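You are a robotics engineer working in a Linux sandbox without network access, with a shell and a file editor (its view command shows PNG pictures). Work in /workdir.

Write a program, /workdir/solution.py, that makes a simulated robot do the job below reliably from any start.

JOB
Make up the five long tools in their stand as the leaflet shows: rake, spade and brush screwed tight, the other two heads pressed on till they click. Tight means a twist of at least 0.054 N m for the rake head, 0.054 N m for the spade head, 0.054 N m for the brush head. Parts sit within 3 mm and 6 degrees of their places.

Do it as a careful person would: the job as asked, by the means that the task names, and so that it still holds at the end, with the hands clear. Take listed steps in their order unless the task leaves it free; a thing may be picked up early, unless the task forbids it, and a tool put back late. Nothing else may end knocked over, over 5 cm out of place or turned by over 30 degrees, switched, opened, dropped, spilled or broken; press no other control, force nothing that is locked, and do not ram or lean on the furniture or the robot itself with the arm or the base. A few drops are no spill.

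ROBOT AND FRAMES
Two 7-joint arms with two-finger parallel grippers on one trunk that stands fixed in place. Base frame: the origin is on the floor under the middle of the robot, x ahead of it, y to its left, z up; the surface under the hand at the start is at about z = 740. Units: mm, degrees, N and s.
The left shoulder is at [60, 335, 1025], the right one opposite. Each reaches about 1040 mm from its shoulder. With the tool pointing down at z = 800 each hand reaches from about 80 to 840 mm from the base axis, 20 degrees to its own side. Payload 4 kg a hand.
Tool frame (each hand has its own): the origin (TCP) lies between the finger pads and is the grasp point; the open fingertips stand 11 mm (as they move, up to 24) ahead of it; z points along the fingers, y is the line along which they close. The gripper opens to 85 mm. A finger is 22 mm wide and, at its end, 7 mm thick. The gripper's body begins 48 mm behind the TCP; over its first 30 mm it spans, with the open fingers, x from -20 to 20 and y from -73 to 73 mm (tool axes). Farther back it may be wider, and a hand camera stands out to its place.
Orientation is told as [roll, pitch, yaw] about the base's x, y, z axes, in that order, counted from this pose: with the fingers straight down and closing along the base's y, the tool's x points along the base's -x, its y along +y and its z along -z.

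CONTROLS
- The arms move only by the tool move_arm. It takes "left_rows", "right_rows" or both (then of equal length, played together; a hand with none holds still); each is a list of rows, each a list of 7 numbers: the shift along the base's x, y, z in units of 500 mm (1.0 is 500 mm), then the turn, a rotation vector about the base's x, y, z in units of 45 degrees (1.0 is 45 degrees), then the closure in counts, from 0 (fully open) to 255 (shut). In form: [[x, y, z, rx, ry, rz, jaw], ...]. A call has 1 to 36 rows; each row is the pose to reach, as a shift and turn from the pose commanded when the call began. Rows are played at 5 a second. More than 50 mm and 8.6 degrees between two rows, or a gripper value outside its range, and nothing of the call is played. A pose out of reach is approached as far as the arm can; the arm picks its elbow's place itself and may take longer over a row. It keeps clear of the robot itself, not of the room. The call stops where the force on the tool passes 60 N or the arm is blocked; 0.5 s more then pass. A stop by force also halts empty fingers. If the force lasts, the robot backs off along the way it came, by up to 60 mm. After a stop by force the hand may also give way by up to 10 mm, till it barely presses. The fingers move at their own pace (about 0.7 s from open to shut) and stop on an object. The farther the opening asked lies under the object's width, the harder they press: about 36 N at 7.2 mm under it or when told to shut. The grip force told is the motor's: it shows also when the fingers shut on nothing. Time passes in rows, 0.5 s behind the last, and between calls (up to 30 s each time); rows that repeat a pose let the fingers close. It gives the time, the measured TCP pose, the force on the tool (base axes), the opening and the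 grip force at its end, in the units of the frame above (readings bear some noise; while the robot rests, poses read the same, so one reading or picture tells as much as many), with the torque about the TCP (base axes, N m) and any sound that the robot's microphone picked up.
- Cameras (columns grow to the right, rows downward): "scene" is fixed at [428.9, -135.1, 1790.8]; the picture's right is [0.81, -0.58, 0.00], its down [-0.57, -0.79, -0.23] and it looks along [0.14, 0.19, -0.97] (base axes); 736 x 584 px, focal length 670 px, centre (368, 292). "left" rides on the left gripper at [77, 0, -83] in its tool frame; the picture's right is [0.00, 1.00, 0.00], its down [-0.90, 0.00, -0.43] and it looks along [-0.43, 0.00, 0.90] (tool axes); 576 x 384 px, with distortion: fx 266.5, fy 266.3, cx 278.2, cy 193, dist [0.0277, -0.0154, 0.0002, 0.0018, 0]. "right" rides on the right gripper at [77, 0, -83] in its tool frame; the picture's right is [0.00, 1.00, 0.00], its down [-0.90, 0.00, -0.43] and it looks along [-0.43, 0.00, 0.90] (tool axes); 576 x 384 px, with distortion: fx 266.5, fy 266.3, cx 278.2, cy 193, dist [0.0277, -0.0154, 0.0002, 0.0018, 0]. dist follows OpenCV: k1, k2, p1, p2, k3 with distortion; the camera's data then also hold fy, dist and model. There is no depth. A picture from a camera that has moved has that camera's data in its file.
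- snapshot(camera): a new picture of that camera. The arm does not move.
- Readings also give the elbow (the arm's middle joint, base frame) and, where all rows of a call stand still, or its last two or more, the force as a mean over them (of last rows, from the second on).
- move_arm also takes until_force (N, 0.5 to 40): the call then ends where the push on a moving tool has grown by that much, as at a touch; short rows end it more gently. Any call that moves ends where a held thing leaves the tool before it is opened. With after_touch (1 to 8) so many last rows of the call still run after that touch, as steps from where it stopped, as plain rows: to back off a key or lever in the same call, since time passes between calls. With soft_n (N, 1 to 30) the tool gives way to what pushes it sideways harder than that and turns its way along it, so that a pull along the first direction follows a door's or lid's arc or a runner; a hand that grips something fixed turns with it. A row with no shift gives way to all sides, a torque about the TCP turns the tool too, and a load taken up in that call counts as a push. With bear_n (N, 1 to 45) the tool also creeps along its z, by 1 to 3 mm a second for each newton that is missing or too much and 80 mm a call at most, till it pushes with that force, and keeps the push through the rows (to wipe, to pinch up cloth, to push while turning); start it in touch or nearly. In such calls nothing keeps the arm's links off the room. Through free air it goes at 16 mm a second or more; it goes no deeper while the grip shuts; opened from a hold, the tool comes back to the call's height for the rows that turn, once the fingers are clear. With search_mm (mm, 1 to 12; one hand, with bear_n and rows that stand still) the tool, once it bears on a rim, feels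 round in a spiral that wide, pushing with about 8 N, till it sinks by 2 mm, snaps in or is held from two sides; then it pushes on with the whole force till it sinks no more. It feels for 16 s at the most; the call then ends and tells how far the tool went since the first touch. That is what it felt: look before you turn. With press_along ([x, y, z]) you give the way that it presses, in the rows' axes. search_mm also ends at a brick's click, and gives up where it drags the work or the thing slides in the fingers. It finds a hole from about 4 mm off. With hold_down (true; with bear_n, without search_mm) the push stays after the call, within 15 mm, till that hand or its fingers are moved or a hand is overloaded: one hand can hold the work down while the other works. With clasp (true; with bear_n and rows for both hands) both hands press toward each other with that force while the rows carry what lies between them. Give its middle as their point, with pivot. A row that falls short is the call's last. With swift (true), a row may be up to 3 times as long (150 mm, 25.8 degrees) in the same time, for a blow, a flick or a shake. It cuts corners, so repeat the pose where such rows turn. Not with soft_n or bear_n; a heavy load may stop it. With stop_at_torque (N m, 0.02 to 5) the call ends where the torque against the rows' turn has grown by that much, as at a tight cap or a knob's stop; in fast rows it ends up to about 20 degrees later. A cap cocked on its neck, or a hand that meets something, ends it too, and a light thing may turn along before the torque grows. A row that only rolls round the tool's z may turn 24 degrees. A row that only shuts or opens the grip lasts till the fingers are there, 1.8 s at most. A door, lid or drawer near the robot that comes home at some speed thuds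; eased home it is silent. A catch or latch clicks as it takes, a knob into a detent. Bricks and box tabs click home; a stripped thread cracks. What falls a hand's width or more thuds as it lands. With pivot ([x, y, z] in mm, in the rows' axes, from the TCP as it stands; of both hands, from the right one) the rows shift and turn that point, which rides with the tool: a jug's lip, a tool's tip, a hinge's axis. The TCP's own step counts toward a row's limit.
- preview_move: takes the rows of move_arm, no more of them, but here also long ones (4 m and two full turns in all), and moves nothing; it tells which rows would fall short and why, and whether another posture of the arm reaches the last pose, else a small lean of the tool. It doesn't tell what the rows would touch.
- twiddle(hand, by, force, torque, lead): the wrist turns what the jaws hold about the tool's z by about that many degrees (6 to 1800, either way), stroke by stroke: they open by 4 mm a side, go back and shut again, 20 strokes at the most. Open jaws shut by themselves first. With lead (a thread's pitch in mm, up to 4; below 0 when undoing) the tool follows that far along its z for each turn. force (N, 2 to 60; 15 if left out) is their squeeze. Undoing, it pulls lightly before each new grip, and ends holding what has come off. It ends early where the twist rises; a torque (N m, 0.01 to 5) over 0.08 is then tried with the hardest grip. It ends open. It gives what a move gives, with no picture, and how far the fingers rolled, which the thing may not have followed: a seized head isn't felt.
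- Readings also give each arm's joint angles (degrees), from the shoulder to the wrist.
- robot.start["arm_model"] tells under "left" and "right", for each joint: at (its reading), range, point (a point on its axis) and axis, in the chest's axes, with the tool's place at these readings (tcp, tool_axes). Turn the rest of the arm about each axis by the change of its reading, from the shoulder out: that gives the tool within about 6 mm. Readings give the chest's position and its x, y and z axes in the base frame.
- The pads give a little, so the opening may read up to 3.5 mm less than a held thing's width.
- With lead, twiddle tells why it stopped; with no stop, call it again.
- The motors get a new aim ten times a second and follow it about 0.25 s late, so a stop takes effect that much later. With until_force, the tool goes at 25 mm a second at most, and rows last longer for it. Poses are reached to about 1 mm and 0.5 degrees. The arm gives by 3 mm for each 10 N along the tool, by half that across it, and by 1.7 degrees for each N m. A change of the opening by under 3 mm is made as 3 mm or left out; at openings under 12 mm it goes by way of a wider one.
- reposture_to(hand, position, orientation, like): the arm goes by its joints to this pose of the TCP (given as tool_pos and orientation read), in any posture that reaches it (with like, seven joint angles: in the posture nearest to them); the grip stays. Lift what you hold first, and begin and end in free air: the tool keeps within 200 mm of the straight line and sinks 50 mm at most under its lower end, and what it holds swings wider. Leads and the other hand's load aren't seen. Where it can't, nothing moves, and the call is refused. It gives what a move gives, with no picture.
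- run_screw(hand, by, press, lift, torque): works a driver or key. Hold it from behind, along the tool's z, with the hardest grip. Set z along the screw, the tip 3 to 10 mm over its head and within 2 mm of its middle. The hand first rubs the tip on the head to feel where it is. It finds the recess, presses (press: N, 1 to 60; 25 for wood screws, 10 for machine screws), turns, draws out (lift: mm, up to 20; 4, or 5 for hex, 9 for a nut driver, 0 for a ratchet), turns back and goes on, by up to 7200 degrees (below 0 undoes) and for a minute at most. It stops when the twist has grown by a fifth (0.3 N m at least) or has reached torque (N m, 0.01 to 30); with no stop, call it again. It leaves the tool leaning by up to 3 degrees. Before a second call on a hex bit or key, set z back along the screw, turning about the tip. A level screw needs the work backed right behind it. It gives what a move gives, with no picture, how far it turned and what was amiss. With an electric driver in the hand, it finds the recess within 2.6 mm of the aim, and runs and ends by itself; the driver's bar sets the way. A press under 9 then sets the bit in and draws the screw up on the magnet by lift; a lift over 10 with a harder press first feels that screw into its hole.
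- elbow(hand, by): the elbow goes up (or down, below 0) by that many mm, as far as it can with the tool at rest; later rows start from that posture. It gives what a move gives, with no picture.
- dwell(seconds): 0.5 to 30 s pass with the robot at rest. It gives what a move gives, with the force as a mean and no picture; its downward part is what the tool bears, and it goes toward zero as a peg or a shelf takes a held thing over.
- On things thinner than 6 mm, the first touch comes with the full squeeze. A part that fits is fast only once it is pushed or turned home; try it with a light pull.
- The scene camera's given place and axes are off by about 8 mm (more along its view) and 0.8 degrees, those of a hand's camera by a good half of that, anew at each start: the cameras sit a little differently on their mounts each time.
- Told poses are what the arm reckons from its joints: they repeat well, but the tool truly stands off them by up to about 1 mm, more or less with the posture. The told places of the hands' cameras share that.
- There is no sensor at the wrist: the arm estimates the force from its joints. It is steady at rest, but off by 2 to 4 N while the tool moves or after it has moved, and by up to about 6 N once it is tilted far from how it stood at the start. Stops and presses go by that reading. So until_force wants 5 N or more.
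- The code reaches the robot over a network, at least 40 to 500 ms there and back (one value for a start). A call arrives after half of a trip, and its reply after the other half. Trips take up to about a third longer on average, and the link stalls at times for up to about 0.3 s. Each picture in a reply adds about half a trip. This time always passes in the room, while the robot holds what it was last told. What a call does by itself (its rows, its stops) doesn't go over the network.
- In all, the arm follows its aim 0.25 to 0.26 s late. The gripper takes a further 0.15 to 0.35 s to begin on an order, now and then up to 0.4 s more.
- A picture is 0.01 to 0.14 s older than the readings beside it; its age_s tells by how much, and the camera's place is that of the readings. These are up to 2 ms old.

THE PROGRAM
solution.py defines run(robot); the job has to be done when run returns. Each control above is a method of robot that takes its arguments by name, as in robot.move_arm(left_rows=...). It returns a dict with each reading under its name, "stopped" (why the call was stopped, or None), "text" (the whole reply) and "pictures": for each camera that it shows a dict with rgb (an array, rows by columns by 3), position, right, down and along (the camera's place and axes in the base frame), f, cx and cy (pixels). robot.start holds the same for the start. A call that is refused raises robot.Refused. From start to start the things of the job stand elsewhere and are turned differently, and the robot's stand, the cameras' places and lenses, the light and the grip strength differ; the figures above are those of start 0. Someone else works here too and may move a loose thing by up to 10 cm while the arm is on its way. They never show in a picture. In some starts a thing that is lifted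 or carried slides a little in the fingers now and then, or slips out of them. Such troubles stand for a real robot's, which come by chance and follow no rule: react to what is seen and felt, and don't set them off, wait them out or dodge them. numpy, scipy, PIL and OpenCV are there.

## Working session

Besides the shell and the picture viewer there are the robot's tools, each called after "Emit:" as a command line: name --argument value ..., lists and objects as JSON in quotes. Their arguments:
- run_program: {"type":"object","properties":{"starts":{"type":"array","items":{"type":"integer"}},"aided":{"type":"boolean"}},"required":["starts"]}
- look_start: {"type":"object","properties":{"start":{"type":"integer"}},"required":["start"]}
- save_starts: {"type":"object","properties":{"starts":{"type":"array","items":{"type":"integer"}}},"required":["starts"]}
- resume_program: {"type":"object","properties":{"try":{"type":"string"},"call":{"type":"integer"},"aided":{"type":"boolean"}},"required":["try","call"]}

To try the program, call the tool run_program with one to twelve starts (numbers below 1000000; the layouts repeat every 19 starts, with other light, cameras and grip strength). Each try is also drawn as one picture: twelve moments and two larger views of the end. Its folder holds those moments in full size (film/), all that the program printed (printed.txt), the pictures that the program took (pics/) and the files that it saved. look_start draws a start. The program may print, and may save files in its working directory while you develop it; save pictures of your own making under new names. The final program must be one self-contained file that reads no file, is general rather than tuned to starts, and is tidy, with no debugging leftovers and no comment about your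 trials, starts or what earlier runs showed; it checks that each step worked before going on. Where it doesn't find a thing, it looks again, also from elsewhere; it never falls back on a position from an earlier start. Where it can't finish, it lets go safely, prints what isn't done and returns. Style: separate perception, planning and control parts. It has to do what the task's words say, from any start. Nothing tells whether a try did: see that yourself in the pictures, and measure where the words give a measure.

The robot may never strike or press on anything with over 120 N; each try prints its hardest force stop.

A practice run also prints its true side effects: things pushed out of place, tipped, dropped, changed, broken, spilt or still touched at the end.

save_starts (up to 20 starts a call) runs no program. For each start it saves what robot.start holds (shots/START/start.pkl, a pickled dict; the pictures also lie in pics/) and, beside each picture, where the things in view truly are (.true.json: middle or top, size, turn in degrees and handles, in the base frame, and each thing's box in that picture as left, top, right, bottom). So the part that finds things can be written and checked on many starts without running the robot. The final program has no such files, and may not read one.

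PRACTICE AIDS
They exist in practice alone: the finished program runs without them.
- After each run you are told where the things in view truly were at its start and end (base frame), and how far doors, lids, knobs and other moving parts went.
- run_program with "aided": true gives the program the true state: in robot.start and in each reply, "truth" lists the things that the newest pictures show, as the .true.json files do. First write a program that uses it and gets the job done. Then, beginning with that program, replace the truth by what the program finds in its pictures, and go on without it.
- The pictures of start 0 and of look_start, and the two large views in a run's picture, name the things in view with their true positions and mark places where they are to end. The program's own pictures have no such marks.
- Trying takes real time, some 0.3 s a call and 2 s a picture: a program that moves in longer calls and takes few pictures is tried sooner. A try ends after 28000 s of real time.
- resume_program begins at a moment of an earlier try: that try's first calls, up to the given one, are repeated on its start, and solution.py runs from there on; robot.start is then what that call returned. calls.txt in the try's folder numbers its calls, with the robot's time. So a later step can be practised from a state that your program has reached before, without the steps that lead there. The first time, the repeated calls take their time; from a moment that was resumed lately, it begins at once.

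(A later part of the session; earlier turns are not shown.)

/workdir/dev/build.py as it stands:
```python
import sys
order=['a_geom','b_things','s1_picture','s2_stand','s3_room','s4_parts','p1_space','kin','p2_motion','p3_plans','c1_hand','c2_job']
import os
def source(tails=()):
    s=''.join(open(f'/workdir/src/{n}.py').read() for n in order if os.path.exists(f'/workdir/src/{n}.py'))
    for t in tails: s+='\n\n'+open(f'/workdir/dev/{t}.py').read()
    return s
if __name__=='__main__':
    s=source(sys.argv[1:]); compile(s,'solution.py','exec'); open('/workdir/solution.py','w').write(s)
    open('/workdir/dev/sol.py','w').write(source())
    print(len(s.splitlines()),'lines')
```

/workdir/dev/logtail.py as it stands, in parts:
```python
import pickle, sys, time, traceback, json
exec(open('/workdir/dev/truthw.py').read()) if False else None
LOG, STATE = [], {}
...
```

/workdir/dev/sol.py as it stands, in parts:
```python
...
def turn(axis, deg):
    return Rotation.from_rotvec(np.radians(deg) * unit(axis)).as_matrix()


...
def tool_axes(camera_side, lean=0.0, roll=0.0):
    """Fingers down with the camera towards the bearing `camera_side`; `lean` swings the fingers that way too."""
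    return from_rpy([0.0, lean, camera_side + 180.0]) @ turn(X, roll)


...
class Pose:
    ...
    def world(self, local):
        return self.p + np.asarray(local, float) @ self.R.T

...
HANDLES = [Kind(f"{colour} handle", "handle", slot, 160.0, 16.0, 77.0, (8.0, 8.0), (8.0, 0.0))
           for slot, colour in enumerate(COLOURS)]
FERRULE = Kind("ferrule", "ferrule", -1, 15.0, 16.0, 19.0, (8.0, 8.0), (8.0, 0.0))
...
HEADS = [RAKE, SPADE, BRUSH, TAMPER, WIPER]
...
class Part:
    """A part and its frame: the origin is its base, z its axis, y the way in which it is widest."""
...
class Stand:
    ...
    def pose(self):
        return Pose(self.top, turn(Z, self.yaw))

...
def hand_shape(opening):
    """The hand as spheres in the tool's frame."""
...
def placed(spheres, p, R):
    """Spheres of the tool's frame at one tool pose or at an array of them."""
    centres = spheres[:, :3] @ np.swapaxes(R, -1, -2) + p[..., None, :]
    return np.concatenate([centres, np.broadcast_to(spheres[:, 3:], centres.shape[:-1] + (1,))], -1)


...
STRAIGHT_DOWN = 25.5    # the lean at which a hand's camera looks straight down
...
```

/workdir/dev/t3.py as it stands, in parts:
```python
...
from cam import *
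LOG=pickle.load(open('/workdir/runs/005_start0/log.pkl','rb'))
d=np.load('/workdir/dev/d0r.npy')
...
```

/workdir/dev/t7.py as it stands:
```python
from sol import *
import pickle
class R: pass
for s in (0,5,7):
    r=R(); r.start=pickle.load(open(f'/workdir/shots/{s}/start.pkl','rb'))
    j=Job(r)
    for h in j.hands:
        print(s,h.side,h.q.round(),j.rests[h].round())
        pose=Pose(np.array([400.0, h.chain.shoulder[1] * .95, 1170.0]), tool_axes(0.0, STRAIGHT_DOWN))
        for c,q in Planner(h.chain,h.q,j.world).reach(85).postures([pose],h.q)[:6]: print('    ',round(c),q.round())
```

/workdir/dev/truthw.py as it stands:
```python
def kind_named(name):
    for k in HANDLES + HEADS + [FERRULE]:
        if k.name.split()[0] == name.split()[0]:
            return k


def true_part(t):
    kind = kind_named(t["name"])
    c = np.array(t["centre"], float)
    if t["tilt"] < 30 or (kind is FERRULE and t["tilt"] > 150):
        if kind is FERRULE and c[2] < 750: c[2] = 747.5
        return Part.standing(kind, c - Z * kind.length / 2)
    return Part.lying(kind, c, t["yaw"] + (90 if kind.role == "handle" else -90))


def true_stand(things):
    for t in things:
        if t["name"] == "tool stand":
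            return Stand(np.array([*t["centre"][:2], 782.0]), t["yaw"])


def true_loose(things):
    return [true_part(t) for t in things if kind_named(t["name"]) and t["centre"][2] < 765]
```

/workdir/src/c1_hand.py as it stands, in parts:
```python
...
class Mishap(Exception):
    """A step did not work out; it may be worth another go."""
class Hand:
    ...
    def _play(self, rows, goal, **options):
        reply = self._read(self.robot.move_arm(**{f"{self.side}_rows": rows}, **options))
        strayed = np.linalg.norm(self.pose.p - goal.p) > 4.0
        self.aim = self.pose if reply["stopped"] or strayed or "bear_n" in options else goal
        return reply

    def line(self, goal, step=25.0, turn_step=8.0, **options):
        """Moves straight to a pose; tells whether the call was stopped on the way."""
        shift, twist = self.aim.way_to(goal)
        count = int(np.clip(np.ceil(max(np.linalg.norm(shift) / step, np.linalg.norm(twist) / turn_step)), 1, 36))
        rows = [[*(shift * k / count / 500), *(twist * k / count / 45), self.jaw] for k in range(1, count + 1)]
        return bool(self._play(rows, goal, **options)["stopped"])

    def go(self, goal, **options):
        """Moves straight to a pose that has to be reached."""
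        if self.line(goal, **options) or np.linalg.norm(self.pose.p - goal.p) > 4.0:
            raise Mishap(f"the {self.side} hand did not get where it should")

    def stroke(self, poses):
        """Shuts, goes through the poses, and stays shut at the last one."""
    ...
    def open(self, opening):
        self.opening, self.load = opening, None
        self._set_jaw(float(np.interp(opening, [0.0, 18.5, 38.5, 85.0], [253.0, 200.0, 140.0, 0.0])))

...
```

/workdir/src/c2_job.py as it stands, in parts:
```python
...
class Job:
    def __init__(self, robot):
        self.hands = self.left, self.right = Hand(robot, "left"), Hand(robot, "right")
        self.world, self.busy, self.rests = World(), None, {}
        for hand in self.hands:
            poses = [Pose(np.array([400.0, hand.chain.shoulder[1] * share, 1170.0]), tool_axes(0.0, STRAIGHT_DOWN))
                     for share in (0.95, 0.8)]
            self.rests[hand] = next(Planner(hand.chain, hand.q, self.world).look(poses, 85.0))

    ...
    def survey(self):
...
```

```bash
cd /workdir/src && python - <<'E'
s=open('c2_job.py').read()
s=s.replace('''            poses = [Pose(np.array([400.0, hand.chain.shoulder[1] * share, 1170.0]), tool_axes(0.0, STRAIGHT_DOWN))
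                     for share in (0.95, 0.8)]''','''            poses = [Pose(np.array([500.0, hand.chain.shoulder[1] * share, 1120.0]), tool_axes(0.0))
                     for share in (0.95, 0.8)]''')
open('c2_job.py','w').write(s)
s=open('c1_hand.py').read()
s=s.replace('''        if self.line(goal, **options) or np.linalg.norm(self.pose.p - goal.p) > 4.0:
            raise Mishap(f"the {self.side} hand did not get where it should")

    def stroke''','''        for _ in range(2):
            if self.line(goal, **options):
                break
            if self.aim is goal:
                return
        raise Mishap(f"the {self.side} hand did not get where it should")

    def stroke''').replace('goal.p) > 4.0\n        self.aim','goal.p) > 3.0\n        self.aim')
open('c1_hand.py','w').write(s)
E
cd ../dev; cat > surv.py <<'E'
Job.run = lambda self: self.survey()
E
python build.py truthw aided surv logtail; python t7.py | grep -v "^  "
```

```text
1273 lines
0 left [  5.  33. -34.  71.  18.  81. 143.] [ 1. 17.  0. 72. -0. 91. -1.]
0 right [-23.  31. -60.  85.  27.  79. 142.] [ 1. 17.  0. 72. -0. 91. -1.]
5 left [137. -45.  80.  88.  45.  99. 128.] [ 1. 17.  0. 72. -0. 91. -1.]
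5 right [ -0.  33. -39.  76.  20.  77. 142.] [ 1. 17.  0. 72. -0. 91. -1.]
7 left [  5.  34. -34.  74.  19.  78. 141.] [ 1. 17.  0. 72. -0. 91. -1.]
7 right [-29.  31. -69.  79.  28.  89. 143.] [ 1. 17.  0. 72. -0. 91. -1.]
```

Emit:
run_program --starts '[1,2,3,4,5,6,7,8,9,10,11,12]' --aided true

```text
start 1: the program ran to its end; ended at 57 s after 30 calls; force stops 0; side effects: none; picture: runs/022_start1/film.png
truly, at the start (base frame, mm): tool stand middle [724.0, 23.0, 761.0], turned -93.0 degrees; red tool handle middle [489.0, -15.0, 748.0], turned -91.0 degrees; ferrule middle [538.0, 200.0, 747.0], turned 92.0 degrees; yellow tool handle middle [486.0, 142.0, 748.0], turned -94.0 degrees; ferrule middle [564.0, 257.0, 747.0], turned -106.0 degrees; green tool handle middle [495.0, -50.0, 748.0], turned -90.0 degrees; ferrule middle [690.0, 238.0, 747.0], turned -83.0 degrees; blue tool handle middle [468.0, 96.0, 748.0], turned -96.0 degrees; ferrule middle [638.0, 104.0, 747.0], turned 179.0 degrees; white tool handle middle [510.0, 43.0, 748.0], turned -84.0 degrees; ferrule middle [640.0, -71.0, 747.0], turned -22.0 degrees; rake head middle [487.0, -102.0, 745.0], turned -141.0 degrees; spade head middle [617.0, -10.0, 745.0], turned -105.0 degrees; brush head middle [587.0, -92.0, 747.0], turned 125.0 degrees; tamper head middle [731.0, -260.0, 751.0], turned -74.0 degrees; wiper head middle [476.0, -284.0, 748.0], turned 119.0 degrees
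truly, at the end (base frame, mm): tool stand middle [724.0, 23.0, 761.0], turned -93.0 degrees; red tool handle middle [489.0, -15.0, 748.0], turned -91.0 degrees; ferrule middle [538.0, 200.0, 747.0], turned 92.0 degrees; yellow tool handle middle [486.0, 142.0, 748.0], turned -94.0 degrees; ferrule middle [564.0, 257.0, 747.0], turned -106.0 degrees; green tool handle middle [495.0, -50.0, 748.0], turned -90.0 degrees; ferrule middle [690.0, 238.0, 747.0], turned -83.0 degrees; blue tool handle middle [468.0, 96.0, 748.0], turned -96.0 degrees; ferrule middle [638.0, 104.0, 747.0], turned 179.0 degrees; white tool handle middle [510.0, 43.0, 748.0], turned -84.0 degrees; ferrule middle [640.0, -71.0, 747.0], turned -22.0 degrees; rake head middle [487.0, -102.0, 745.0], turned -141.0 degrees; spade head middle [617.0, -10.0, 745.0], turned -105.0 degrees; brush head middle [587.0, -92.0, 747.0], turned 125.0 degrees; tamper head middle [731.0, -260.0, 751.0], turned -74.0 degrees; wiper head middle [476.0, -284.0, 748.0], turned 119.0 degrees
[0.0 s, cpu 0, pic 0] survey 
Traceback (most recent call last):
  File "solution.py", line 1268, in run
    _run0(robot)
    ~~~~~^^^^^^^
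  File "solution.py", line 1091, in run
    Job(robot).run()
    ~~~~~~~~~~~~~~^^
  File "solution.py", line 1183, in <lambda>
    Job.run = lambda self: self.survey()
                           ~~~~~~~~~~~^^
  File "solution.py", line 1234, in g
    return f(self, *a, **k)
  File "solution.py", line 896, in survey
    self.world = find_limits(everything, self.world)
                 ~~~~~~~~~~~^^^^^^^^^^^^^^^^^^^^^^^^
  File "solution.py", line 1137, in find_limits
    lf = [t for t in th if t["name"] == "leaflet"][0]
         ~~~~~~~~~~~~~~~~~~~~~~~~~~~~~~~~~~~~~~~~~^^^
IndexError: list index out of range
end at 56.4 s, cpu 1, 6 pictures

start 2: the program ran to its end; ended at 50 s after 29 calls; force stops 0; side effects: none; picture: runs/022_start2/film.png
truly, at the start (base frame, mm): tool stand middle [714.0, 27.0, 761.0], turned -103.0 degrees; red tool handle middle [522.0, -60.0, 748.0], turned -88.0 degrees; ferrule middle [441.0, 23.0, 747.0], turned -166.0 degrees; yellow tool handle middle [538.0, 102.0, 748.0], turned -95.0 degrees; ferrule middle [532.0, 279.0, 747.0], turned -116.0 degrees; green tool handle middle [545.0, -100.0, 748.0], turned -90.0 degrees; ferrule middle [700.0, 294.0, 747.0], turned -55.0 degrees; blue tool handle middle [546.0, 45.0, 748.0], turned -80.0 degrees; ferrule middle [454.0, 221.0, 747.0], turned 166.0 degrees; white tool handle middle [545.0, -14.0, 748.0], turned -90.0 degrees; ferrule middle [617.0, 282.0, 747.0], turned -66.0 degrees; rake head middle [608.0, -155.0, 745.0], turned 174.0 degrees; spade head middle [512.0, -315.0, 745.0], turned 27.0 degrees; brush head middle [706.0, -412.0, 747.0], turned 68.0 degrees; tamper head middle [761.0, -256.0, 751.0], turned 84.0 degrees; wiper head middle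 [647.0, -303.0, 748.0], turned -77.0 degrees
truly, at the end (base frame, mm): tool stand middle [714.0, 27.0, 761.0], turned -103.0 degrees; red tool handle middle [522.0, -60.0, 748.0], turned -88.0 degrees; ferrule middle [441.0, 23.0, 747.0], turned -166.0 degrees; yellow tool handle middle [538.0, 102.0, 748.0], turned -95.0 degrees; ferrule middle [532.0, 279.0, 747.0], turned -116.0 degrees; green tool handle middle [545.0, -100.0, 748.0], turned -90.0 degrees; ferrule middle [700.0, 294.0, 747.0], turned -55.0 degrees; blue tool handle middle [546.0, 45.0, 748.0], turned -80.0 degrees; ferrule middle [454.0, 221.0, 747.0], turned 166.0 degrees; white tool handle middle [545.0, -14.0, 748.0], turned -90.0 degrees; ferrule middle [617.0, 282.0, 747.0], turned -66.0 degrees; rake head middle [608.0, -155.0, 745.0], turned 174.0 degrees; spade head middle [512.0, -315.0, 745.0], turned 27.0 degrees; brush head middle [706.0, -412.0, 747.0], turned 68.0 degrees; tamper head middle [761.0, -256.0, 751.0], turned 84.0 degrees; wiper head middle [647.0, -303.0, 748.0], turned -77.0 degrees
[0.0 s, cpu 0, pic 0] survey 
Traceback (most recent call last):
  File "solution.py", line 1268, in run
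    _run0(robot)
    ~~~~~^^^^^^^
  File "solution.py", line 1091, in run
    Job(robot).run()
    ~~~~~~~~~~~~~~^^
  File "solution.py", line 1183, in <lambda>
    Job.run = lambda self: self.survey()
                           ~~~~~~~~~~~^^
  File "solution.py", line 1234, in g
    return f(self, *a, **k)
  File "solution.py", line 896, in survey
    self.world = find_limits(everything, self.world)
                 ~~~~~~~~~~~^^^^^^^^^^^^^^^^^^^^^^^^
  File "solution.py", line 1137, in find_limits
    lf = [t for t in th if t["name"] == "leaflet"][0]
         ~~~~~~~~~~~~~~~~~~~~~~~~~~~~~~~~~~~~~~~~~^^^
IndexError: list index out of range
end at 50.3 s, cpu 1, 6 pictures

start 3: the program ran to its end; ended at 52 s after 30 calls; force stops 0; side effects: none; picture: runs/022_start3/film.png
truly, at the start (base frame, mm): tool stand middle [659.0, 61.0, 761.0], turned -101.0 degrees; red tool handle middle [493.0, 50.0, 748.0], turned -80.0 degrees; ferrule middle [559.0, 241.0, 747.0], turned 118.0 degrees; yellow tool handle middle [487.0, 191.0, 748.0], turned -96.0 degrees; ferrule middle [619.0, 311.0, 747.0], turned 87.0 degrees; green tool handle middle [492.0, -16.0, 748.0], turned -91.0 degrees; ferrule middle [526.0, 419.0, 747.0], turned -45.0 degrees; blue tool handle middle [481.0, 148.0, 748.0], turned -92.0 degrees; ferrule middle [455.0, 365.0, 747.0], turned 161.0 degrees; white tool handle middle [466.0, 101.0, 748.0], turned -93.0 degrees; ferrule middle [560.0, 286.0, 747.0], turned -10.0 degrees; rake head middle [545.0, -148.0, 745.0], turned 50.0 degrees; spade head middle [701.0, -166.0, 745.0], turned -72.0 degrees; brush head middle [702.0, -254.0, 747.0], turned -170.0 degrees; tamper head middle [473.0, -87.0, 751.0], turned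 103.0 degrees; wiper head middle [628.0, -201.0, 748.0], turned 31.0 degrees
truly, at the end (base frame, mm): tool stand middle [659.0, 61.0, 761.0], turned -101.0 degrees; red tool handle middle [493.0, 50.0, 748.0], turned -80.0 degrees; ferrule middle [559.0, 241.0, 747.0], turned 118.0 degrees; yellow tool handle middle [487.0, 191.0, 748.0], turned -96.0 degrees; ferrule middle [619.0, 311.0, 747.0], turned 87.0 degrees; green tool handle middle [492.0, -16.0, 748.0], turned -91.0 degrees; ferrule middle [526.0, 419.0, 747.0], turned -45.0 degrees; blue tool handle middle [481.0, 148.0, 748.0], turned -92.0 degrees; ferrule middle [455.0, 365.0, 747.0], turned 161.0 degrees; white tool handle middle [466.0, 101.0, 748.0], turned -93.0 degrees; ferrule middle [560.0, 286.0, 747.0], turned -10.0 degrees; rake head middle [545.0, -148.0, 745.0], turned 50.0 degrees; spade head middle [701.0, -166.0, 745.0], turned -72.0 degrees; brush head middle [702.0, -254.0, 747.0], turned -170.0 degrees; tamper head middle [473.0, -87.0, 751.0], turned 103.0 degrees; wiper head middle [628.0, -201.0, 748.0], turned 31.0 degrees
[0.0 s, cpu 0, pic 0] survey 
Traceback (most recent call last):
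  File "solution.py", line 1268, in run
    _run0(robot)
    ~~~~~^^^^^^^
  File "solution.py", line 1091, in run
    Job(robot).run()
    ~~~~~~~~~~~~~~^^
  File "solution.py", line 1183, in <lambda>
    Job.run = lambda self: self.survey()
                           ~~~~~~~~~~~^^
  File "solution.py", line 1234, in g
    return f(self, *a, **k)
  File "solution.py", line 896, in survey
    self.world = find_limits(everything, self.world)
                 ~~~~~~~~~~~^^^^^^^^^^^^^^^^^^^^^^^^
  File "solution.py", line 1137, in find_limits
    lf = [t for t in th if t["name"] == "leaflet"][0]
         ~~~~~~~~~~~~~~~~~~~~~~~~~~~~~~~~~~~~~~~~~^^^
IndexError: list index out of range
end at 52.2 s, cpu 1, 6 pictures

start 4: the program ran to its end; ended at 65 s after 30 calls; force stops 0; side effects: none; picture: runs/022_start4/film.png
truly, at the start (base frame, mm): tool stand middle [712.0, 35.0, 761.0], turned -90.0 degrees; red tool handle middle [560.0, -53.0, 748.0], turned -89.0 degrees; ferrule middle [534.0, -100.0, 747.0], turned -25.0 degrees; yellow tool handle middle [574.0, 102.0, 748.0], turned -76.0 degrees; ferrule middle [445.0, 275.0, 747.0], turned 68.0 degrees; green tool handle middle [610.0, -145.0, 748.0], turned -93.0 degrees; ferrule middle [735.0, 268.0, 747.0], turned 99.0 degrees; blue tool handle middle [558.0, 48.0, 748.0], turned -91.0 degrees; ferrule middle [658.0, 244.0, 747.0], turned -159.0 degrees; white tool handle middle [531.0, -1.0, 748.0], turned -91.0 degrees; ferrule middle [521.0, 227.0, 747.0], turned -40.0 degrees; rake head middle [747.0, -271.0, 745.0], turned 7.0 degrees; spade head middle [539.0, -259.0, 745.0], turned 90.0 degrees; brush head middle [547.0, -199.0, 747.0], turned -145.0 degrees; tamper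 head middle [794.0, -103.0, 751.0], turned 1.0 degrees; wiper head middle [793.0, -182.0, 748.0], turned -155.0 degrees
truly, at the end (base frame, mm): tool stand middle [712.0, 35.0, 761.0], turned -90.0 degrees; red tool handle middle [560.0, -53.0, 748.0], turned -89.0 degrees; ferrule middle [534.0, -100.0, 747.0], turned -25.0 degrees; yellow tool handle middle [574.0, 102.0, 748.0], turned -76.0 degrees; ferrule middle [445.0, 275.0, 747.0], turned 68.0 degrees; green tool handle middle [610.0, -145.0, 748.0], turned -93.0 degrees; ferrule middle [735.0, 268.0, 747.0], turned 99.0 degrees; blue tool handle middle [558.0, 48.0, 748.0], turned -91.0 degrees; ferrule middle [658.0, 244.0, 747.0], turned -159.0 degrees; white tool handle middle [531.0, -1.0, 748.0], turned -91.0 degrees; ferrule middle [521.0, 227.0, 747.0], turned -40.0 degrees; rake head middle [747.0, -271.0, 745.0], turned 7.0 degrees; spade head middle [539.0, -259.0, 745.0], turned 90.0 degrees; brush head middle [547.0, -199.0, 747.0], turned -145.0 degrees; tamper head middle [794.0, -103.0, 751.0], turned 1.0 degrees; wiper head middle [793.0, -182.0, 748.0], turned -155.0 degrees
[0.0 s, cpu 0, pic 0] survey 
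Traceback (most recent call last):
  File "solution.py", line 1268, in run
    _run0(robot)
    ~~~~~^^^^^^^
  File "solution.py", line 1091, in run
    Job(robot).run()
    ~~~~~~~~~~~~~~^^
  File "solution.py", line 1183, in <lambda>
    Job.run = lambda self: self.survey()
                           ~~~~~~~~~~~^^
  File "solution.py", line 1234, in g
    return f(self, *a, **k)
  File "solution.py", line 896, in survey
    self.world = find_limits(everything, self.world)
                 ~~~~~~~~~~~^^^^^^^^^^^^^^^^^^^^^^^^
  File "solution.py", line 1137, in find_limits
    lf = [t for t in th if t["name"] == "leaflet"][0]
         ~~~~~~~~~~~~~~~~~~~~~~~~~~~~~~~~~~~~~~~~~^^^
IndexError: list index out of range
end at 63.7 s, cpu 1, 6 pictures

start 5: the program ran to its end; ended at 50 s after 29 calls; force stops 0; side effects: none; picture: runs/022_start5/film.png
truly, at the start (base frame, mm): tool stand middle [734.0, 34.0, 761.0], turned -91.0 degrees; red tool handle middle [595.0, 0.0, 748.0], turned -90.0 degrees; ferrule middle [839.0, 244.0, 747.0], turned 154.0 degrees; yellow tool handle middle [587.0, 140.0, 748.0], turned -86.0 degrees; ferrule middle [740.0, 334.0, 747.0], turned 168.0 degrees; green tool handle middle [575.0, -52.0, 748.0], turned -95.0 degrees; ferrule middle [675.0, 270.0, 747.0], turned -120.0 degrees; blue tool handle middle [594.0, 100.0, 748.0], turned -89.0 degrees; ferrule middle [605.0, 215.0, 747.0], turned -68.0 degrees; white tool handle middle [595.0, 50.0, 748.0], turned -90.0 degrees; ferrule middle [664.0, 363.0, 747.0], turned 95.0 degrees; rake head middle [868.0, -48.0, 745.0], turned -17.0 degrees; spade head middle [738.0, -184.0, 745.0], turned 78.0 degrees; brush head middle [693.0, -275.0, 747.0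], turned 149.0 degrees; tamper head middle [485.0, -113.0, 752.0], turned 13.0 degrees; wiper head middle [472.0, 29.0, 748.0], turned 65.0 degrees
truly, at the end (base frame, mm): tool stand middle [734.0, 34.0, 761.0], turned -91.0 degrees; red tool handle middle [595.0, 0.0, 748.0], turned -90.0 degrees; ferrule middle [839.0, 244.0, 747.0], turned 154.0 degrees; yellow tool handle middle [587.0, 140.0, 748.0], turned -86.0 degrees; ferrule middle [740.0, 334.0, 747.0], turned 168.0 degrees; green tool handle middle [575.0, -52.0, 748.0], turned -95.0 degrees; ferrule middle [675.0, 270.0, 747.0], turned -120.0 degrees; blue tool handle middle [594.0, 100.0, 748.0], turned -89.0 degrees; ferrule middle [605.0, 215.0, 747.0], turned -68.0 degrees; white tool handle middle [595.0, 50.0, 748.0], turned -90.0 degrees; ferrule middle [664.0, 363.0, 747.0], turned 95.0 degrees; rake head middle [868.0, -48.0, 745.0], turned -17.0 degrees; spade head middle [738.0, -184.0, 745.0], turned 78.0 degrees; brush head middle [693.0, -275.0, 747.0], turned 149.0 degrees; tamper head middle [485.0, -113.0, 752.0], turned 13.0 degrees; wiper head middle [472.0, 29.0, 748.0], turned 65.0 degrees
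[0.0 s, cpu 0, pic 0] survey 
Traceback (most recent call last):
  File "solution.py", line 1268, in run
    _run0(robot)
    ~~~~~^^^^^^^
  File "solution.py", line 1091, in run
    Job(robot).run()
    ~~~~~~~~~~~~~~^^
  File "solution.py", line 1183, in <lambda>
    Job.run = lambda self: self.survey()
                           ~~~~~~~~~~~^^
  File "solution.py", line 1234, in g
    return f(self, *a, **k)
  File "solution.py", line 896, in survey
    self.world = find_limits(everything, self.world)
                 ~~~~~~~~~~~^^^^^^^^^^^^^^^^^^^^^^^^
  File "solution.py", line 1137, in find_limits
    lf = [t for t in th if t["name"] == "leaflet"][0]
         ~~~~~~~~~~~~~~~~~~~~~~~~~~~~~~~~~~~~~~~~~^^^
IndexError: list index out of range
end at 50.4 s, cpu 1, 6 pictures

start 6: the program ran to its end; ended at 50 s after 29 calls; force stops 0; side effects: none; picture: runs/022_start6/film.png
truly, at the start (base frame, mm): tool stand middle [713.0, 157.0, 761.0], turned -91.0 degrees; red tool handle middle [533.0, 99.0, 748.0], turned -84.0 degrees; ferrule middle [618.0, 335.0, 747.0], turned -2.0 degrees; yellow tool handle middle [529.0, 274.0, 748.0], turned -93.0 degrees; ferrule middle [637.0, 293.0, 747.0], turned -106.0 degrees; green tool handle middle [545.0, 50.0, 748.0], turned -90.0 degrees; ferrule middle [578.0, 438.0, 747.0], turned -45.0 degrees; blue tool handle middle [566.0, 198.0, 748.0], turned -100.0 degrees; ferrule middle [529.0, 382.0, 747.0], turned -160.0 degrees; white tool handle middle [545.0, 150.0, 748.0], turned -90.0 degrees; ferrule middle [770.0, 343.0, 747.0], turned -155.0 degrees; rake head middle [700.0, -220.0, 745.0], turned 179.0 degrees; spade head middle [648.0, -37.0, 745.0], turned 93.0 degrees; brush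 head middle [533.0, 4.0, 747.0], turned 172.0 degrees; tamper head middle [537.0, -59.0, 752.0], turned -105.0 degrees; wiper head middle [721.0, -62.0, 748.0], turned 101.0 degrees
truly, at the end (base frame, mm): tool stand middle [713.0, 157.0, 761.0], turned -91.0 degrees; red tool handle middle [533.0, 99.0, 748.0], turned -84.0 degrees; ferrule middle [618.0, 335.0, 747.0], turned -2.0 degrees; yellow tool handle middle [529.0, 274.0, 748.0], turned -93.0 degrees; ferrule middle [637.0, 293.0, 747.0], turned -106.0 degrees; green tool handle middle [545.0, 50.0, 748.0], turned -90.0 degrees; blue tool handle middle [566.0, 198.0, 748.0], turned -100.0 degrees; ferrule middle [529.0, 382.0, 747.0], turned -160.0 degrees; white tool handle middle [545.0, 150.0, 748.0], turned -90.0 degrees; ferrule middle [770.0, 343.0, 747.0], turned -155.0 degrees; rake head middle [700.0, -220.0, 745.0], turned 179.0 degrees; spade head middle [648.0, -37.0, 745.0], turned 93.0 degrees; brush head middle [533.0, 4.0, 747.0], turned 172.0 degrees; tamper head middle [537.0, -59.0, 752.0], turned -105.0 degrees; wiper head middle [721.0, -62.0, 748.0], turned 101.0 degrees
[0.0 s, cpu 0, pic 0] survey 
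Traceback (most recent call last):
  File "solution.py", line 1268, in run
    _run0(robot)
    ~~~~~^^^^^^^
  File "solution.py", line 1091, in run
    Job(robot).run()
    ~~~~~~~~~~~~~~^^
  File "solution.py", line 1183, in <lambda>
    Job.run = lambda self: self.survey()
                           ~~~~~~~~~~~^^
  File "solution.py", line 1234, in g
    return f(self, *a, **k)
  File "solution.py", line 896, in survey
    self.world = find_limits(everything, self.world)
                 ~~~~~~~~~~~^^^^^^^^^^^^^^^^^^^^^^^^
  File "solution.py", line 1137, in find_limits
    lf = [t for t in th if t["name"] == "leaflet"][0]
         ~~~~~~~~~~~~~~~~~~~~~~~~~~~~~~~~~~~~~~~~~^^^
IndexError: list index out of range
end at 50.0 s, cpu 1, 6 pictures

start 7: the program ran to its end; ended at 53 s after 29 calls; force stops 0; side effects: none; picture: runs/022_start7/film.png
truly, at the start (base frame, mm): tool stand middle [800.0, -79.0, 761.0], turned -87.0 degrees; red tool handle middle [634.0, -92.0, 748.0], turned -97.0 degrees; ferrule middle [530.0, 122.0, 747.0], turned -116.0 degrees; yellow tool handle middle [644.0, 114.0, 748.0], turned -104.0 degrees; ferrule middle [750.0, 165.0, 747.0], turned -106.0 degrees; green tool handle middle [606.0, -149.0, 748.0], turned -86.0 degrees; ferrule middle [636.0, 236.0, 747.0], turned -68.0 degrees; blue tool handle middle [570.0, 20.0, 748.0], turned -80.0 degrees; ferrule middle [594.0, 181.0, 747.0], turned 63.0 degrees; white tool handle middle [611.0, -40.0, 748.0], turned -86.0 degrees; ferrule middle [678.0, 332.0, 747.0], turned 36.0 degrees; rake head middle [699.0, -216.0, 745.0], turned -145.0 degrees; spade head middle [635.0, -254.0, 745.0], turned 165.0 degrees; brush head middle [517.0, -363.0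, 747.0], turned 166.0 degrees; tamper head middle [778.0, -426.0, 751.0], turned -52.0 degrees; wiper head middle [688.0, -352.0, 748.0], turned -147.0 degrees
truly, at the end (base frame, mm): tool stand middle [800.0, -79.0, 761.0], turned -87.0 degrees; red tool handle middle [634.0, -92.0, 748.0], turned -97.0 degrees; ferrule middle [530.0, 122.0, 747.0], turned -116.0 degrees; yellow tool handle middle [644.0, 114.0, 748.0], turned -104.0 degrees; ferrule middle [750.0, 165.0, 747.0], turned -106.0 degrees; green tool handle middle [606.0, -149.0, 748.0], turned -86.0 degrees; ferrule middle [636.0, 236.0, 747.0], turned -68.0 degrees; blue tool handle middle [570.0, 20.0, 748.0], turned -80.0 degrees; ferrule middle [594.0, 181.0, 747.0], turned 63.0 degrees; white tool handle middle [611.0, -40.0, 748.0], turned -86.0 degrees; ferrule middle [678.0, 332.0, 747.0], turned 36.0 degrees; rake head middle [699.0, -216.0, 745.0], turned -145.0 degrees; spade head middle [635.0, -254.0, 745.0], turned 165.0 degrees; brush head middle [517.0, -363.0, 747.0], turned 166.0 degrees; tamper head middle [778.0, -426.0, 751.0], turned -52.0 degrees; wiper head middle [688.0, -352.0, 748.0], turned -147.0 degrees
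[0.0 s, cpu 0, pic 0] survey 
Traceback (most recent call last):
  File "solution.py", line 1268, in run
    _run0(robot)
    ~~~~~^^^^^^^
  File "solution.py", line 1091, in run
    Job(robot).run()
    ~~~~~~~~~~~~~~^^
  File "solution.py", line 1183, in <lambda>
    Job.run = lambda self: self.survey()
                           ~~~~~~~~~~~^^
  File "solution.py", line 1234, in g
    return f(self, *a, **k)
  File "solution.py", line 896, in survey
    self.world = find_limits(everything, self.world)
                 ~~~~~~~~~~~^^^^^^^^^^^^^^^^^^^^^^^^
  File "solution.py", line 1137, in find_limits
    lf = [t for t in th if t["name"] == "leaflet"][0]
         ~~~~~~~~~~~~~~~~~~~~~~~~~~~~~~~~~~~~~~~~~^^^
IndexError: list index out of range
end at 53.0 s, cpu 1, 6 pictures

start 8: the program ran to its end; ended at 50 s after 29 calls; force stops 0; side effects: none; picture: runs/022_start8/film.png
truly, at the start (base frame, mm): tool stand middle [653.0, 169.0, 761.0], turned -90.0 degrees; red tool handle middle [490.0, 93.0, 748.0], turned -89.0 degrees; ferrule middle [578.0, 491.0, 747.0], turned -76.0 degrees; yellow tool handle middle [480.0, 233.0, 748.0], turned -89.0 degrees; ferrule middle [440.0, 464.0, 747.0], turned 87.0 degrees; green tool handle middle [488.0, 57.0, 748.0], turned -88.0 degrees; ferrule middle [551.0, 340.0, 747.0], turned 175.0 degrees; blue tool handle middle [497.0, 183.0, 748.0], turned -90.0 degrees; ferrule middle [733.0, 406.0, 747.0], turned 2.0 degrees; white tool handle middle [505.0, 135.0, 748.0], turned -96.0 degrees; ferrule middle [660.0, 462.0, 747.0], turned 167.0 degrees; rake head middle [544.0, -1.0, 745.0], turned -149.0 degrees; spade head middle [726.0, -29.0, 745.0], turned -19.0 degrees; brush head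 middle [436.0, -27.0, 747.0], turned -178.0 degrees; tamper head middle [548.0, -163.0, 751.0], turned -23.0 degrees; wiper head middle [485.0, -91.0, 748.0], turned 177.0 degrees
truly, at the end (base frame, mm): tool stand middle [653.0, 169.0, 761.0], turned -90.0 degrees; red tool handle middle [490.0, 93.0, 748.0], turned -89.0 degrees; yellow tool handle middle [480.0, 233.0, 748.0], turned -89.0 degrees; ferrule middle [440.0, 464.0, 747.0], turned 87.0 degrees; green tool handle middle [488.0, 57.0, 748.0], turned -88.0 degrees; ferrule middle [551.0, 340.0, 747.0], turned 175.0 degrees; blue tool handle middle [497.0, 183.0, 748.0], turned -90.0 degrees; ferrule middle [733.0, 406.0, 747.0], turned 2.0 degrees; white tool handle middle [505.0, 135.0, 748.0], turned -96.0 degrees; ferrule middle [660.0, 462.0, 747.0], turned 167.0 degrees; rake head middle [544.0, -1.0, 745.0], turned -149.0 degrees; spade head middle [726.0, -29.0, 745.0], turned -19.0 degrees; brush head middle [436.0, -27.0, 747.0], turned -178.0 degrees; tamper head middle [548.0, -163.0, 751.0], turned -23.0 degrees; wiper head middle [485.0, -91.0, 748.0], turned 177.0 degrees; leaflet middle [910.0, 144.0, 873.0], turned -82.0 degrees
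[0.0 s, cpu 0, pic 0] survey 
Traceback (most recent call last):
  File "solution.py", line 1268, in run
    _run0(robot)
    ~~~~~^^^^^^^
  File "solution.py", line 1091, in run
    Job(robot).run()
    ~~~~~~~~~~~~~~^^
  File "solution.py", line 1183, in <lambda>
    Job.run = lambda self: self.survey()
                           ~~~~~~~~~~~^^
  File "solution.py", line 1234, in g
    return f(self, *a, **k)
  File "solution.py", line 896, in survey
    self.world = find_limits(everything, self.world)
                 ~~~~~~~~~~~^^^^^^^^^^^^^^^^^^^^^^^^
  File "solution.py", line 1137, in find_limits
    lf = [t for t in th if t["name"] == "leaflet"][0]
         ~~~~~~~~~~~~~~~~~~~~~~~~~~~~~~~~~~~~~~~~~^^^
IndexError: list index out of range
end at 50.0 s, cpu 1, 6 pictures

start 9: the program ran to its end; ended at 50 s after 29 calls; force stops 0; side effects: none; picture: runs/022_start9/film.png
truly, at the start (base frame, mm): tool stand middle [642.0, -45.0, 761.0], turned -91.0 degrees; red tool handle middle [476.0, -56.0, 748.0], turned -98.0 degrees; ferrule middle [661.0, 320.0, 747.0], turned -48.0 degrees; yellow tool handle middle [469.0, 100.0, 748.0], turned -90.0 degrees; ferrule middle [419.0, 238.0, 747.0], turned 139.0 degrees; green tool handle middle [492.0, -140.0, 748.0], turned -113.0 degrees; ferrule middle [730.0, 229.0, 747.0], turned -21.0 degrees; blue tool handle middle [502.0, 46.0, 748.0], turned -94.0 degrees; ferrule middle [729.0, 49.0, 747.0], turned -161.0 degrees; white tool handle middle [482.0, -3.0, 748.0], turned -96.0 degrees; ferrule middle [520.0, 302.0, 747.0], turned -35.0 degrees; rake head middle [480.0, -246.0, 745.0], turned 62.0 degrees; spade head middle [491.0, -312.0, 745.0], turned -116.0 degrees; brush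 head middle [541.0, 144.0, 747.0], turned -6.0 degrees; tamper head middle [836.0, -208.0, 751.0], turned 154.0 degrees; wiper head middle [737.0, -177.0, 748.0], turned 93.0 degrees
truly, at the end (base frame, mm): tool stand middle [642.0, -45.0, 761.0], turned -91.0 degrees; red tool handle middle [476.0, -56.0, 748.0], turned -98.0 degrees; ferrule middle [661.0, 320.0, 747.0], turned -48.0 degrees; yellow tool handle middle [469.0, 100.0, 748.0], turned -90.0 degrees; ferrule middle [419.0, 238.0, 747.0], turned 139.0 degrees; green tool handle middle [492.0, -140.0, 748.0], turned -113.0 degrees; ferrule middle [730.0, 229.0, 747.0], turned -21.0 degrees; blue tool handle middle [502.0, 46.0, 748.0], turned -94.0 degrees; ferrule middle [729.0, 49.0, 747.0], turned -161.0 degrees; white tool handle middle [482.0, -3.0, 748.0], turned -96.0 degrees; ferrule middle [520.0, 302.0, 747.0], turned -35.0 degrees; rake head middle [480.0, -246.0, 745.0], turned 62.0 degrees; spade head middle [491.0, -312.0, 745.0], turned -116.0 degrees; brush head middle [541.0, 144.0, 747.0], turned -6.0 degrees; tamper head middle [836.0, -208.0, 751.0], turned 154.0 degrees; wiper head middle [737.0, -177.0, 748.0], turned 93.0 degrees
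[0.0 s, cpu 0, pic 0] survey 
Traceback (most recent call last):
  File "solution.py", line 1268, in run
    _run0(robot)
    ~~~~~^^^^^^^
  File "solution.py", line 1091, in run
    Job(robot).run()
    ~~~~~~~~~~~~~~^^
  File "solution.py", line 1183, in <lambda>
    Job.run = lambda self: self.survey()
                           ~~~~~~~~~~~^^
  File "solution.py", line 1234, in g
    return f(self, *a, **k)
  File "solution.py", line 896, in survey
    self.world = find_limits(everything, self.world)
                 ~~~~~~~~~~~^^^^^^^^^^^^^^^^^^^^^^^^
  File "solution.py", line 1137, in find_limits
    lf = [t for t in th if t["name"] == "leaflet"][0]
         ~~~~~~~~~~~~~~~~~~~~~~~~~~~~~~~~~~~~~~~~~^^^
IndexError: list index out of range
end at 50.0 s, cpu 1, 6 pictures

start 10: the program ran to its end; ended at 52 s after 30 calls; force stops 0; side effects: none; picture: runs/022_start10/film.png
truly, at the start (base frame, mm): tool stand middle [697.0, 153.0, 761.0], turned -89.0 degrees; red tool handle middle [540.0, 97.0, 748.0], turned -93.0 degrees; ferrule middle [699.0, 400.0, 747.0], turned -77.0 degrees; yellow tool handle middle [545.0, 250.0, 748.0], turned -90.0 degrees; ferrule middle [546.0, 313.0, 747.0], turned -37.0 degrees; green tool handle middle [530.0, 51.0, 748.0], turned -97.0 degrees; ferrule middle [785.0, 125.0, 747.0], turned -175.0 degrees; blue tool handle middle [548.0, 192.0, 748.0], turned -91.0 degrees; ferrule middle [487.0, 305.0, 747.0], turned -3.0 degrees; white tool handle middle [526.0, 139.0, 748.0], turned -89.0 degrees; ferrule middle [778.0, 275.0, 747.0], turned 120.0 degrees; rake head middle [655.0, -78.0, 745.0], turned 97.0 degrees; spade head middle [791.0, 3.0, 745.0], turned -18.0 degrees; brush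 head middle [465.0, -156.0, 747.0], turned 118.0 degrees; tamper head middle [665.0, -153.0, 751.0], turned 134.0 degrees; wiper head middle [541.0, -64.0, 748.0], turned -178.0 degrees
truly, at the end (base frame, mm): tool stand middle [697.0, 153.0, 761.0], turned -89.0 degrees; red tool handle middle [540.0, 97.0, 748.0], turned -93.0 degrees; ferrule middle [699.0, 400.0, 747.0], turned -77.0 degrees; yellow tool handle middle [545.0, 250.0, 748.0], turned -90.0 degrees; ferrule middle [546.0, 313.0, 747.0], turned -37.0 degrees; green tool handle middle [530.0, 51.0, 748.0], turned -97.0 degrees; ferrule middle [785.0, 125.0, 747.0], turned -175.0 degrees; blue tool handle middle [548.0, 192.0, 748.0], turned -91.0 degrees; ferrule middle [487.0, 305.0, 747.0], turned -3.0 degrees; white tool handle middle [526.0, 139.0, 748.0], turned -89.0 degrees; ferrule middle [778.0, 275.0, 747.0], turned 120.0 degrees; rake head middle [655.0, -78.0, 745.0], turned 97.0 degrees; spade head middle [791.0, 3.0, 745.0], turned -18.0 degrees; brush head middle [465.0, -156.0, 747.0], turned 118.0 degrees; tamper head middle [665.0, -153.0, 751.0], turned 134.0 degrees; wiper head middle [541.0, -64.0, 748.0], turned -178.0 degrees
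[0.0 s, cpu 0, pic 0] survey 
Traceback (most recent call last):
  File "solution.py", line 1268, in run
    _run0(robot)
    ~~~~~^^^^^^^
  File "solution.py", line 1091, in run
    Job(robot).run()
    ~~~~~~~~~~~~~~^^
  File "solution.py", line 1183, in <lambda>
    Job.run = lambda self: self.survey()
                           ~~~~~~~~~~~^^
  File "solution.py", line 1234, in g
    return f(self, *a, **k)
  File "solution.py", line 896, in survey
    self.world = find_limits(everything, self.world)
                 ~~~~~~~~~~~^^^^^^^^^^^^^^^^^^^^^^^^
  File "solution.py", line 1137, in find_limits
    lf = [t for t in th if t["name"] == "leaflet"][0]
         ~~~~~~~~~~~~~~~~~~~~~~~~~~~~~~~~~~~~~~~~~^^^
IndexError: list index out of range
end at 52.2 s, cpu 1, 6 pictures

start 11: the program ran to its end; ended at 56 s after 30 calls; force stops 0; side effects: none; picture: runs/022_start11/film.png
truly, at the start (base frame, mm): tool stand middle [691.0, 166.0, 761.0], turned -94.0 degrees; red tool handle middle [518.0, 101.0, 748.0], turned -99.0 degrees; ferrule middle [766.0, 345.0, 747.0], turned -164.0 degrees; yellow tool handle middle [545.0, 250.0, 748.0], turned -90.0 degrees; ferrule middle [529.0, 306.0, 747.0], turned -107.0 degrees; green tool handle middle [543.0, 43.0, 748.0], turned -82.0 degrees; ferrule middle [676.0, 410.0, 747.0], turned 43.0 degrees; blue tool handle middle [539.0, 198.0, 748.0], turned -98.0 degrees; ferrule middle [639.0, 351.0, 747.0], turned 1.0 degrees; white tool handle middle [545.0, 150.0, 748.0], turned -90.0 degrees; ferrule middle [474.0, 405.0, 747.0], turned -171.0 degrees; rake head middle [580.0, -34.0, 745.0], turned 66.0 degrees; spade head middle [677.0, -91.0, 745.0], turned 98.0 degrees; brush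 head middle [538.0, -218.0, 747.0], turned -170.0 degrees; tamper head middle [796.0, -141.0, 751.0], turned -180.0 degrees; wiper head middle [746.0, -37.0, 748.0], turned -155.0 degrees
truly, at the end (base frame, mm): tool stand middle [691.0, 166.0, 761.0], turned -94.0 degrees; red tool handle middle [518.0, 101.0, 748.0], turned -99.0 degrees; ferrule middle [766.0, 345.0, 747.0], turned -164.0 degrees; yellow tool handle middle [545.0, 250.0, 748.0], turned -90.0 degrees; ferrule middle [529.0, 306.0, 747.0], turned -107.0 degrees; green tool handle middle [543.0, 43.0, 748.0], turned -82.0 degrees; ferrule middle [676.0, 410.0, 747.0], turned 43.0 degrees; blue tool handle middle [539.0, 198.0, 748.0], turned -98.0 degrees; ferrule middle [639.0, 351.0, 747.0], turned 1.0 degrees; white tool handle middle [545.0, 150.0, 748.0], turned -90.0 degrees; ferrule middle [474.0, 405.0, 747.0], turned -171.0 degrees; rake head middle [580.0, -34.0, 745.0], turned 66.0 degrees; spade head middle [677.0, -91.0, 745.0], turned 98.0 degrees; brush head middle [538.0, -218.0, 747.0], turned -170.0 degrees; tamper head middle [796.0, -141.0, 751.0], turned -180.0 degrees; wiper head middle [746.0, -37.0, 748.0], turned -155.0 degrees
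[0.0 s, cpu 0, pic 0] survey 
Traceback (most recent call last):
  File "solution.py", line 1268, in run
    _run0(robot)
    ~~~~~^^^^^^^
  File "solution.py", line 1091, in run
    Job(robot).run()
    ~~~~~~~~~~~~~~^^
  File "solution.py", line 1183, in <lambda>
    Job.run = lambda self: self.survey()
                           ~~~~~~~~~~~^^
  File "solution.py", line 1234, in g
    return f(self, *a, **k)
  File "solution.py", line 896, in survey
    self.world = find_limits(everything, self.world)
                 ~~~~~~~~~~~^^^^^^^^^^^^^^^^^^^^^^^^
  File "solution.py", line 1137, in find_limits
    lf = [t for t in th if t["name"] == "leaflet"][0]
         ~~~~~~~~~~~~~~~~~~~~~~~~~~~~~~~~~~~~~~~~~^^^
IndexError: list index out of range
end at 55.5 s, cpu 1, 6 pictures

start 12: the program ran to its end; ended at 53 s after 30 calls; force stops 0; side effects: none; picture: runs/022_start12/film.png
truly, at the start (base frame, mm): tool stand middle [686.0, 85.0, 761.0], turned -91.0 degrees; red tool handle middle [516.0, 56.0, 748.0], turned -87.0 degrees; ferrule middle [478.0, 301.0, 747.0], turned -82.0 degrees; yellow tool handle middle [643.0, 290.0, 748.0], turned -92.0 degrees; ferrule middle [668.0, 361.0, 747.0], turned -54.0 degrees; green tool handle middle [550.0, -14.0, 748.0], turned -111.0 degrees; ferrule middle [773.0, 124.0, 747.0], turned 155.0 degrees; blue tool handle middle [527.0, 158.0, 748.0], turned -83.0 degrees; ferrule middle [523.0, 255.0, 747.0], turned 95.0 degrees; white tool handle middle [521.0, 102.0, 748.0], turned -91.0 degrees; ferrule middle [787.0, 406.0, 747.0], turned 110.0 degrees; rake head middle [473.0, -129.0, 745.0], turned -103.0 degrees; spade head middle [621.0, -185.0, 745.0], turned 35.0 degrees; brush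 head middle [645.0, -114.0, 747.0], turned 104.0 degrees; tamper head middle [715.0, -167.0, 751.0], turned 65.0 degrees; wiper head middle [772.0, -10.0, 748.0], turned 34.0 degrees
truly, at the end (base frame, mm): tool stand middle [686.0, 85.0, 761.0], turned -91.0 degrees; red tool handle middle [516.0, 56.0, 748.0], turned -87.0 degrees; ferrule middle [478.0, 301.0, 747.0], turned -82.0 degrees; yellow tool handle middle [643.0, 290.0, 748.0], turned -92.0 degrees; ferrule middle [668.0, 361.0, 747.0], turned -54.0 degrees; green tool handle middle [550.0, -14.0, 748.0], turned -111.0 degrees; ferrule middle [773.0, 124.0, 747.0], turned 155.0 degrees; blue tool handle middle [527.0, 158.0, 748.0], turned -83.0 degrees; ferrule middle [523.0, 255.0, 747.0], turned 95.0 degrees; white tool handle middle [521.0, 102.0, 748.0], turned -91.0 degrees; ferrule middle [787.0, 406.0, 747.0], turned 110.0 degrees; rake head middle [473.0, -129.0, 745.0], turned -103.0 degrees; spade head middle [621.0, -185.0, 745.0], turned 35.0 degrees; brush head middle [645.0, -114.0, 747.0], turned 104.0 degrees; tamper head middle [715.0, -167.0, 751.0], turned 65.0 degrees; wiper head middle [772.0, -10.0, 748.0], turned 34.0 degrees
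[0.0 s, cpu 0, pic 0] survey 
Traceback (most recent call last):
  File "solution.py", line 1268, in run
    _run0(robot)
    ~~~~~^^^^^^^
  File "solution.py", line 1091, in run
    Job(robot).run()
    ~~~~~~~~~~~~~~^^
  File "solution.py", line 1183, in <lambda>
    Job.run = lambda self: self.survey()
                           ~~~~~~~~~~~^^
  File "solution.py", line 1234, in g
    return f(self, *a, **k)
  File "solution.py", line 896, in survey
    self.world = find_limits(everything, self.world)
                 ~~~~~~~~~~~^^^^^^^^^^^^^^^^^^^^^^^^
  File "solution.py", line 1137, in find_limits
    lf = [t for t in th if t["name"] == "leaflet"][0]
         ~~~~~~~~~~~~~~~~~~~~~~~~~~~~~~~~~~~~~~~~~^^^
IndexError: list index out of range
end at 52.4 s, cpu 1, 6 pictures
```

```bash
cd /workdir/src && cat > s1_picture.py <<'E'


# ======================================================================================================
# Perception: pictures
# ======================================================================================================

class Picture:
    """A picture of a hand's camera. `fix` corrects the camera's told place (mm) and axes (degrees)."""

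    def __init__(self, data, tool, opening, fix):
        self.tone = np.log(np.asarray(data["rgb"], np.float32) + 16.0)  # a colour cast only shifts these values
        self.tool, self.opening = tool, opening
        self.focal = np.array([data["f"], data.get("fy", data["f"])])
        self.centre, self.lens = np.array([data["cx"], data["cy"]]), np.array(data.get("dist", np.zeros(5)), float)
        axes = Rotation.from_matrix(np.array([data["right"], data["down"], data["along"]]).T).as_matrix()
        self.told = Pose(np.array(data["position"], float), axes)
        self.correct(fix)
        self.clear = np.ones(self.tone.shape[:2], np.float32)
        self.cover(placed(hand_shape(round(opening)), tool.p, tool.R), 2.0)

    def correct(self, fix):
        self.eye = Pose(self.told.world(fix[:3]), self.told.R @ Rotation.from_rotvec(fix[3:], True).as_matrix())
        return self

    def cover(self, spheres, margin):
        """Marks what some spheres hide."""
        depths = self.eye.local(spheres[:, :3])[:, 2]
        for pixel, radius, depth in zip(self.project(spheres[:, :3]), spheres[:, 3], depths):
            if depth > radius + 15.0:
                cv2.circle(self.clear, tuple(pixel.round().astype(int)), round((radius + margin) * self.focal[0] / depth), 0, -1)

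    def project(self, points):
        local = self.eye.local(points)
        x, y = np.moveaxis((local[..., :2] / np.maximum(local[..., 2:], 1.0)).clip(-1.5, 1.5), -1, 0)
        k1, k2, p1, p2, k3 = self.lens
        r2 = x * x + y * y
        gain = 1 + r2 * (k1 + r2 * (k2 + r2 * k3))
        bent = [x * gain + 2 * p1 * x * y + p2 * (r2 + 2 * x * x), y * gain + p1 * (r2 + 2 * y * y) + 2 * p2 * x * y]
        return np.stack(bent, -1) * self.focal + self.centre

    def pixel_size(self, point):
        return max(self.eye.local(point)[2], 1.0) / self.focal[0]

    def read(self, pixels):
        """The tones at a table of pixels, and whether each is in plain view."""
        pixels = np.asarray(pixels, np.float32)
        return (cv2.remap(self.tone, pixels, None, cv2.INTER_LINEAR, borderMode=cv2.BORDER_REPLICATE),
                cv2.remap(self.clear, pixels, None, cv2.INTER_LINEAR) > 0.99)

    def sample(self, points):
        return self.read(self.project(points))
E
cd ../dev; python build.py; cat > data.py <<'E'
from sol import *
import sol, pickle, glob, os, sys, time
exec(open('/workdir/dev/truthw.py').read())
def undump(d):
    return None if d is None else Part([k for k in HANDLES+HEADS+[FERRULE] if k.name==d[0]][0], Pose(d[1], d[2]))
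def load(run, tags=None, fix=None):
    L=pickle.load(open(f'{run}/log.pkl','rb'))
    files=[f for f in sorted(glob.glob(f'{run}/pics/*.png'),key=lambda f:int(os.path.basename(f).split('_')[0])) if not os.path.basename(f).startswith('000')]
    out=[]
    for i,(e,f) in enumerate(zip(L,files)):
        if 'data' not in e or (tags and e['tag'] not in tags): continue
        rgb=cv2.imread(f)[...,::-1]
        p=Picture(dict(e['data'],rgb=rgb),Pose(e['p'],e['R']),e['width'],e['fix'] if fix is None else fix[e['side']])
        p.e,p.truth,p.rgb,p.side,p.file,p.index=e,e['truth'],rgb,e['side'],f,i
        out.append(p)
    return out
def things(pics): return list({(t['name'],tuple(t['centre'])):t for p in pics for t in p.truth}.values())
def rgb_of(tone): return (np.exp(tone)-16).clip(0,255).astype(np.uint8)
def wr(name,im): cv2.imwrite('/workdir/dev/'+name,np.ascontiguousarray(im[...,::-1]))
def patch(p,c,yaw,w,h,res):
    a=np.arange(-w/2,w/2,res);b=np.arange(-h/2,h/2,res)
    P=Pose(np.array(c,float),turn(Z,yaw)).world(np.stack(np.broadcast_arrays(a[None,:],-b[:,None],0.0),-1))
    t,ok=p.sample(P);return rgb_of(t),ok
def tile(ims,cols):
    H=max(i.shape[0] for i in ims);W=max(i.shape[1] for i in ims);rows=-(-len(ims)//cols)
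    M=np.zeros((rows*H,cols*W,3),np.uint8)
    for k,i in enumerate(ims): M[k//cols*H:k//cols*H+i.shape[0],k%cols*W:k%cols*W+i.shape[1]]=i
    return M
def label(im,text,sc=0.4):
    im=np.ascontiguousarray(im);cv2.putText(im,str(text),(2,11),0,sc,(255,0,255),1);return im
E
cat > t8.py <<'E'
from data import *
rows=[]
for run in ['020_start0']+[f'022_start{i}' for i in range(1,13)]:
    pics=load('/workdir/runs/'+run)[:6]; th=things(pics); row=[]
    for name,n in (('rake',3),('spade',3),('brush',2),('tamper',2),('wiper',2),('ferrule',3)):
        t=[t for t in th if t['name'].startswith(name)][0]
        ims=[]
        for p in sorted(pics,key=lambda p:np.linalg.norm(p.eye.p-t['centre'])):
            im,ok=patch(p,t['centre'],t['yaw']-90,70,70,0.6)
            if ok.mean()>0.9: ims.append(im)
        rows+=(ims+[np.zeros((117,117,3),np.uint8)]*n)[:n]
wr('m0.png',tile(rows,15))
p=pics[0]; wr('m1.png',(p.rgb*(0.5+0.5*p.clear[...,None])+60*(1-p.clear[...,None])*[1,0,0]).astype(np.uint8))
E
python t8.py
```

```text
1122 lines
```

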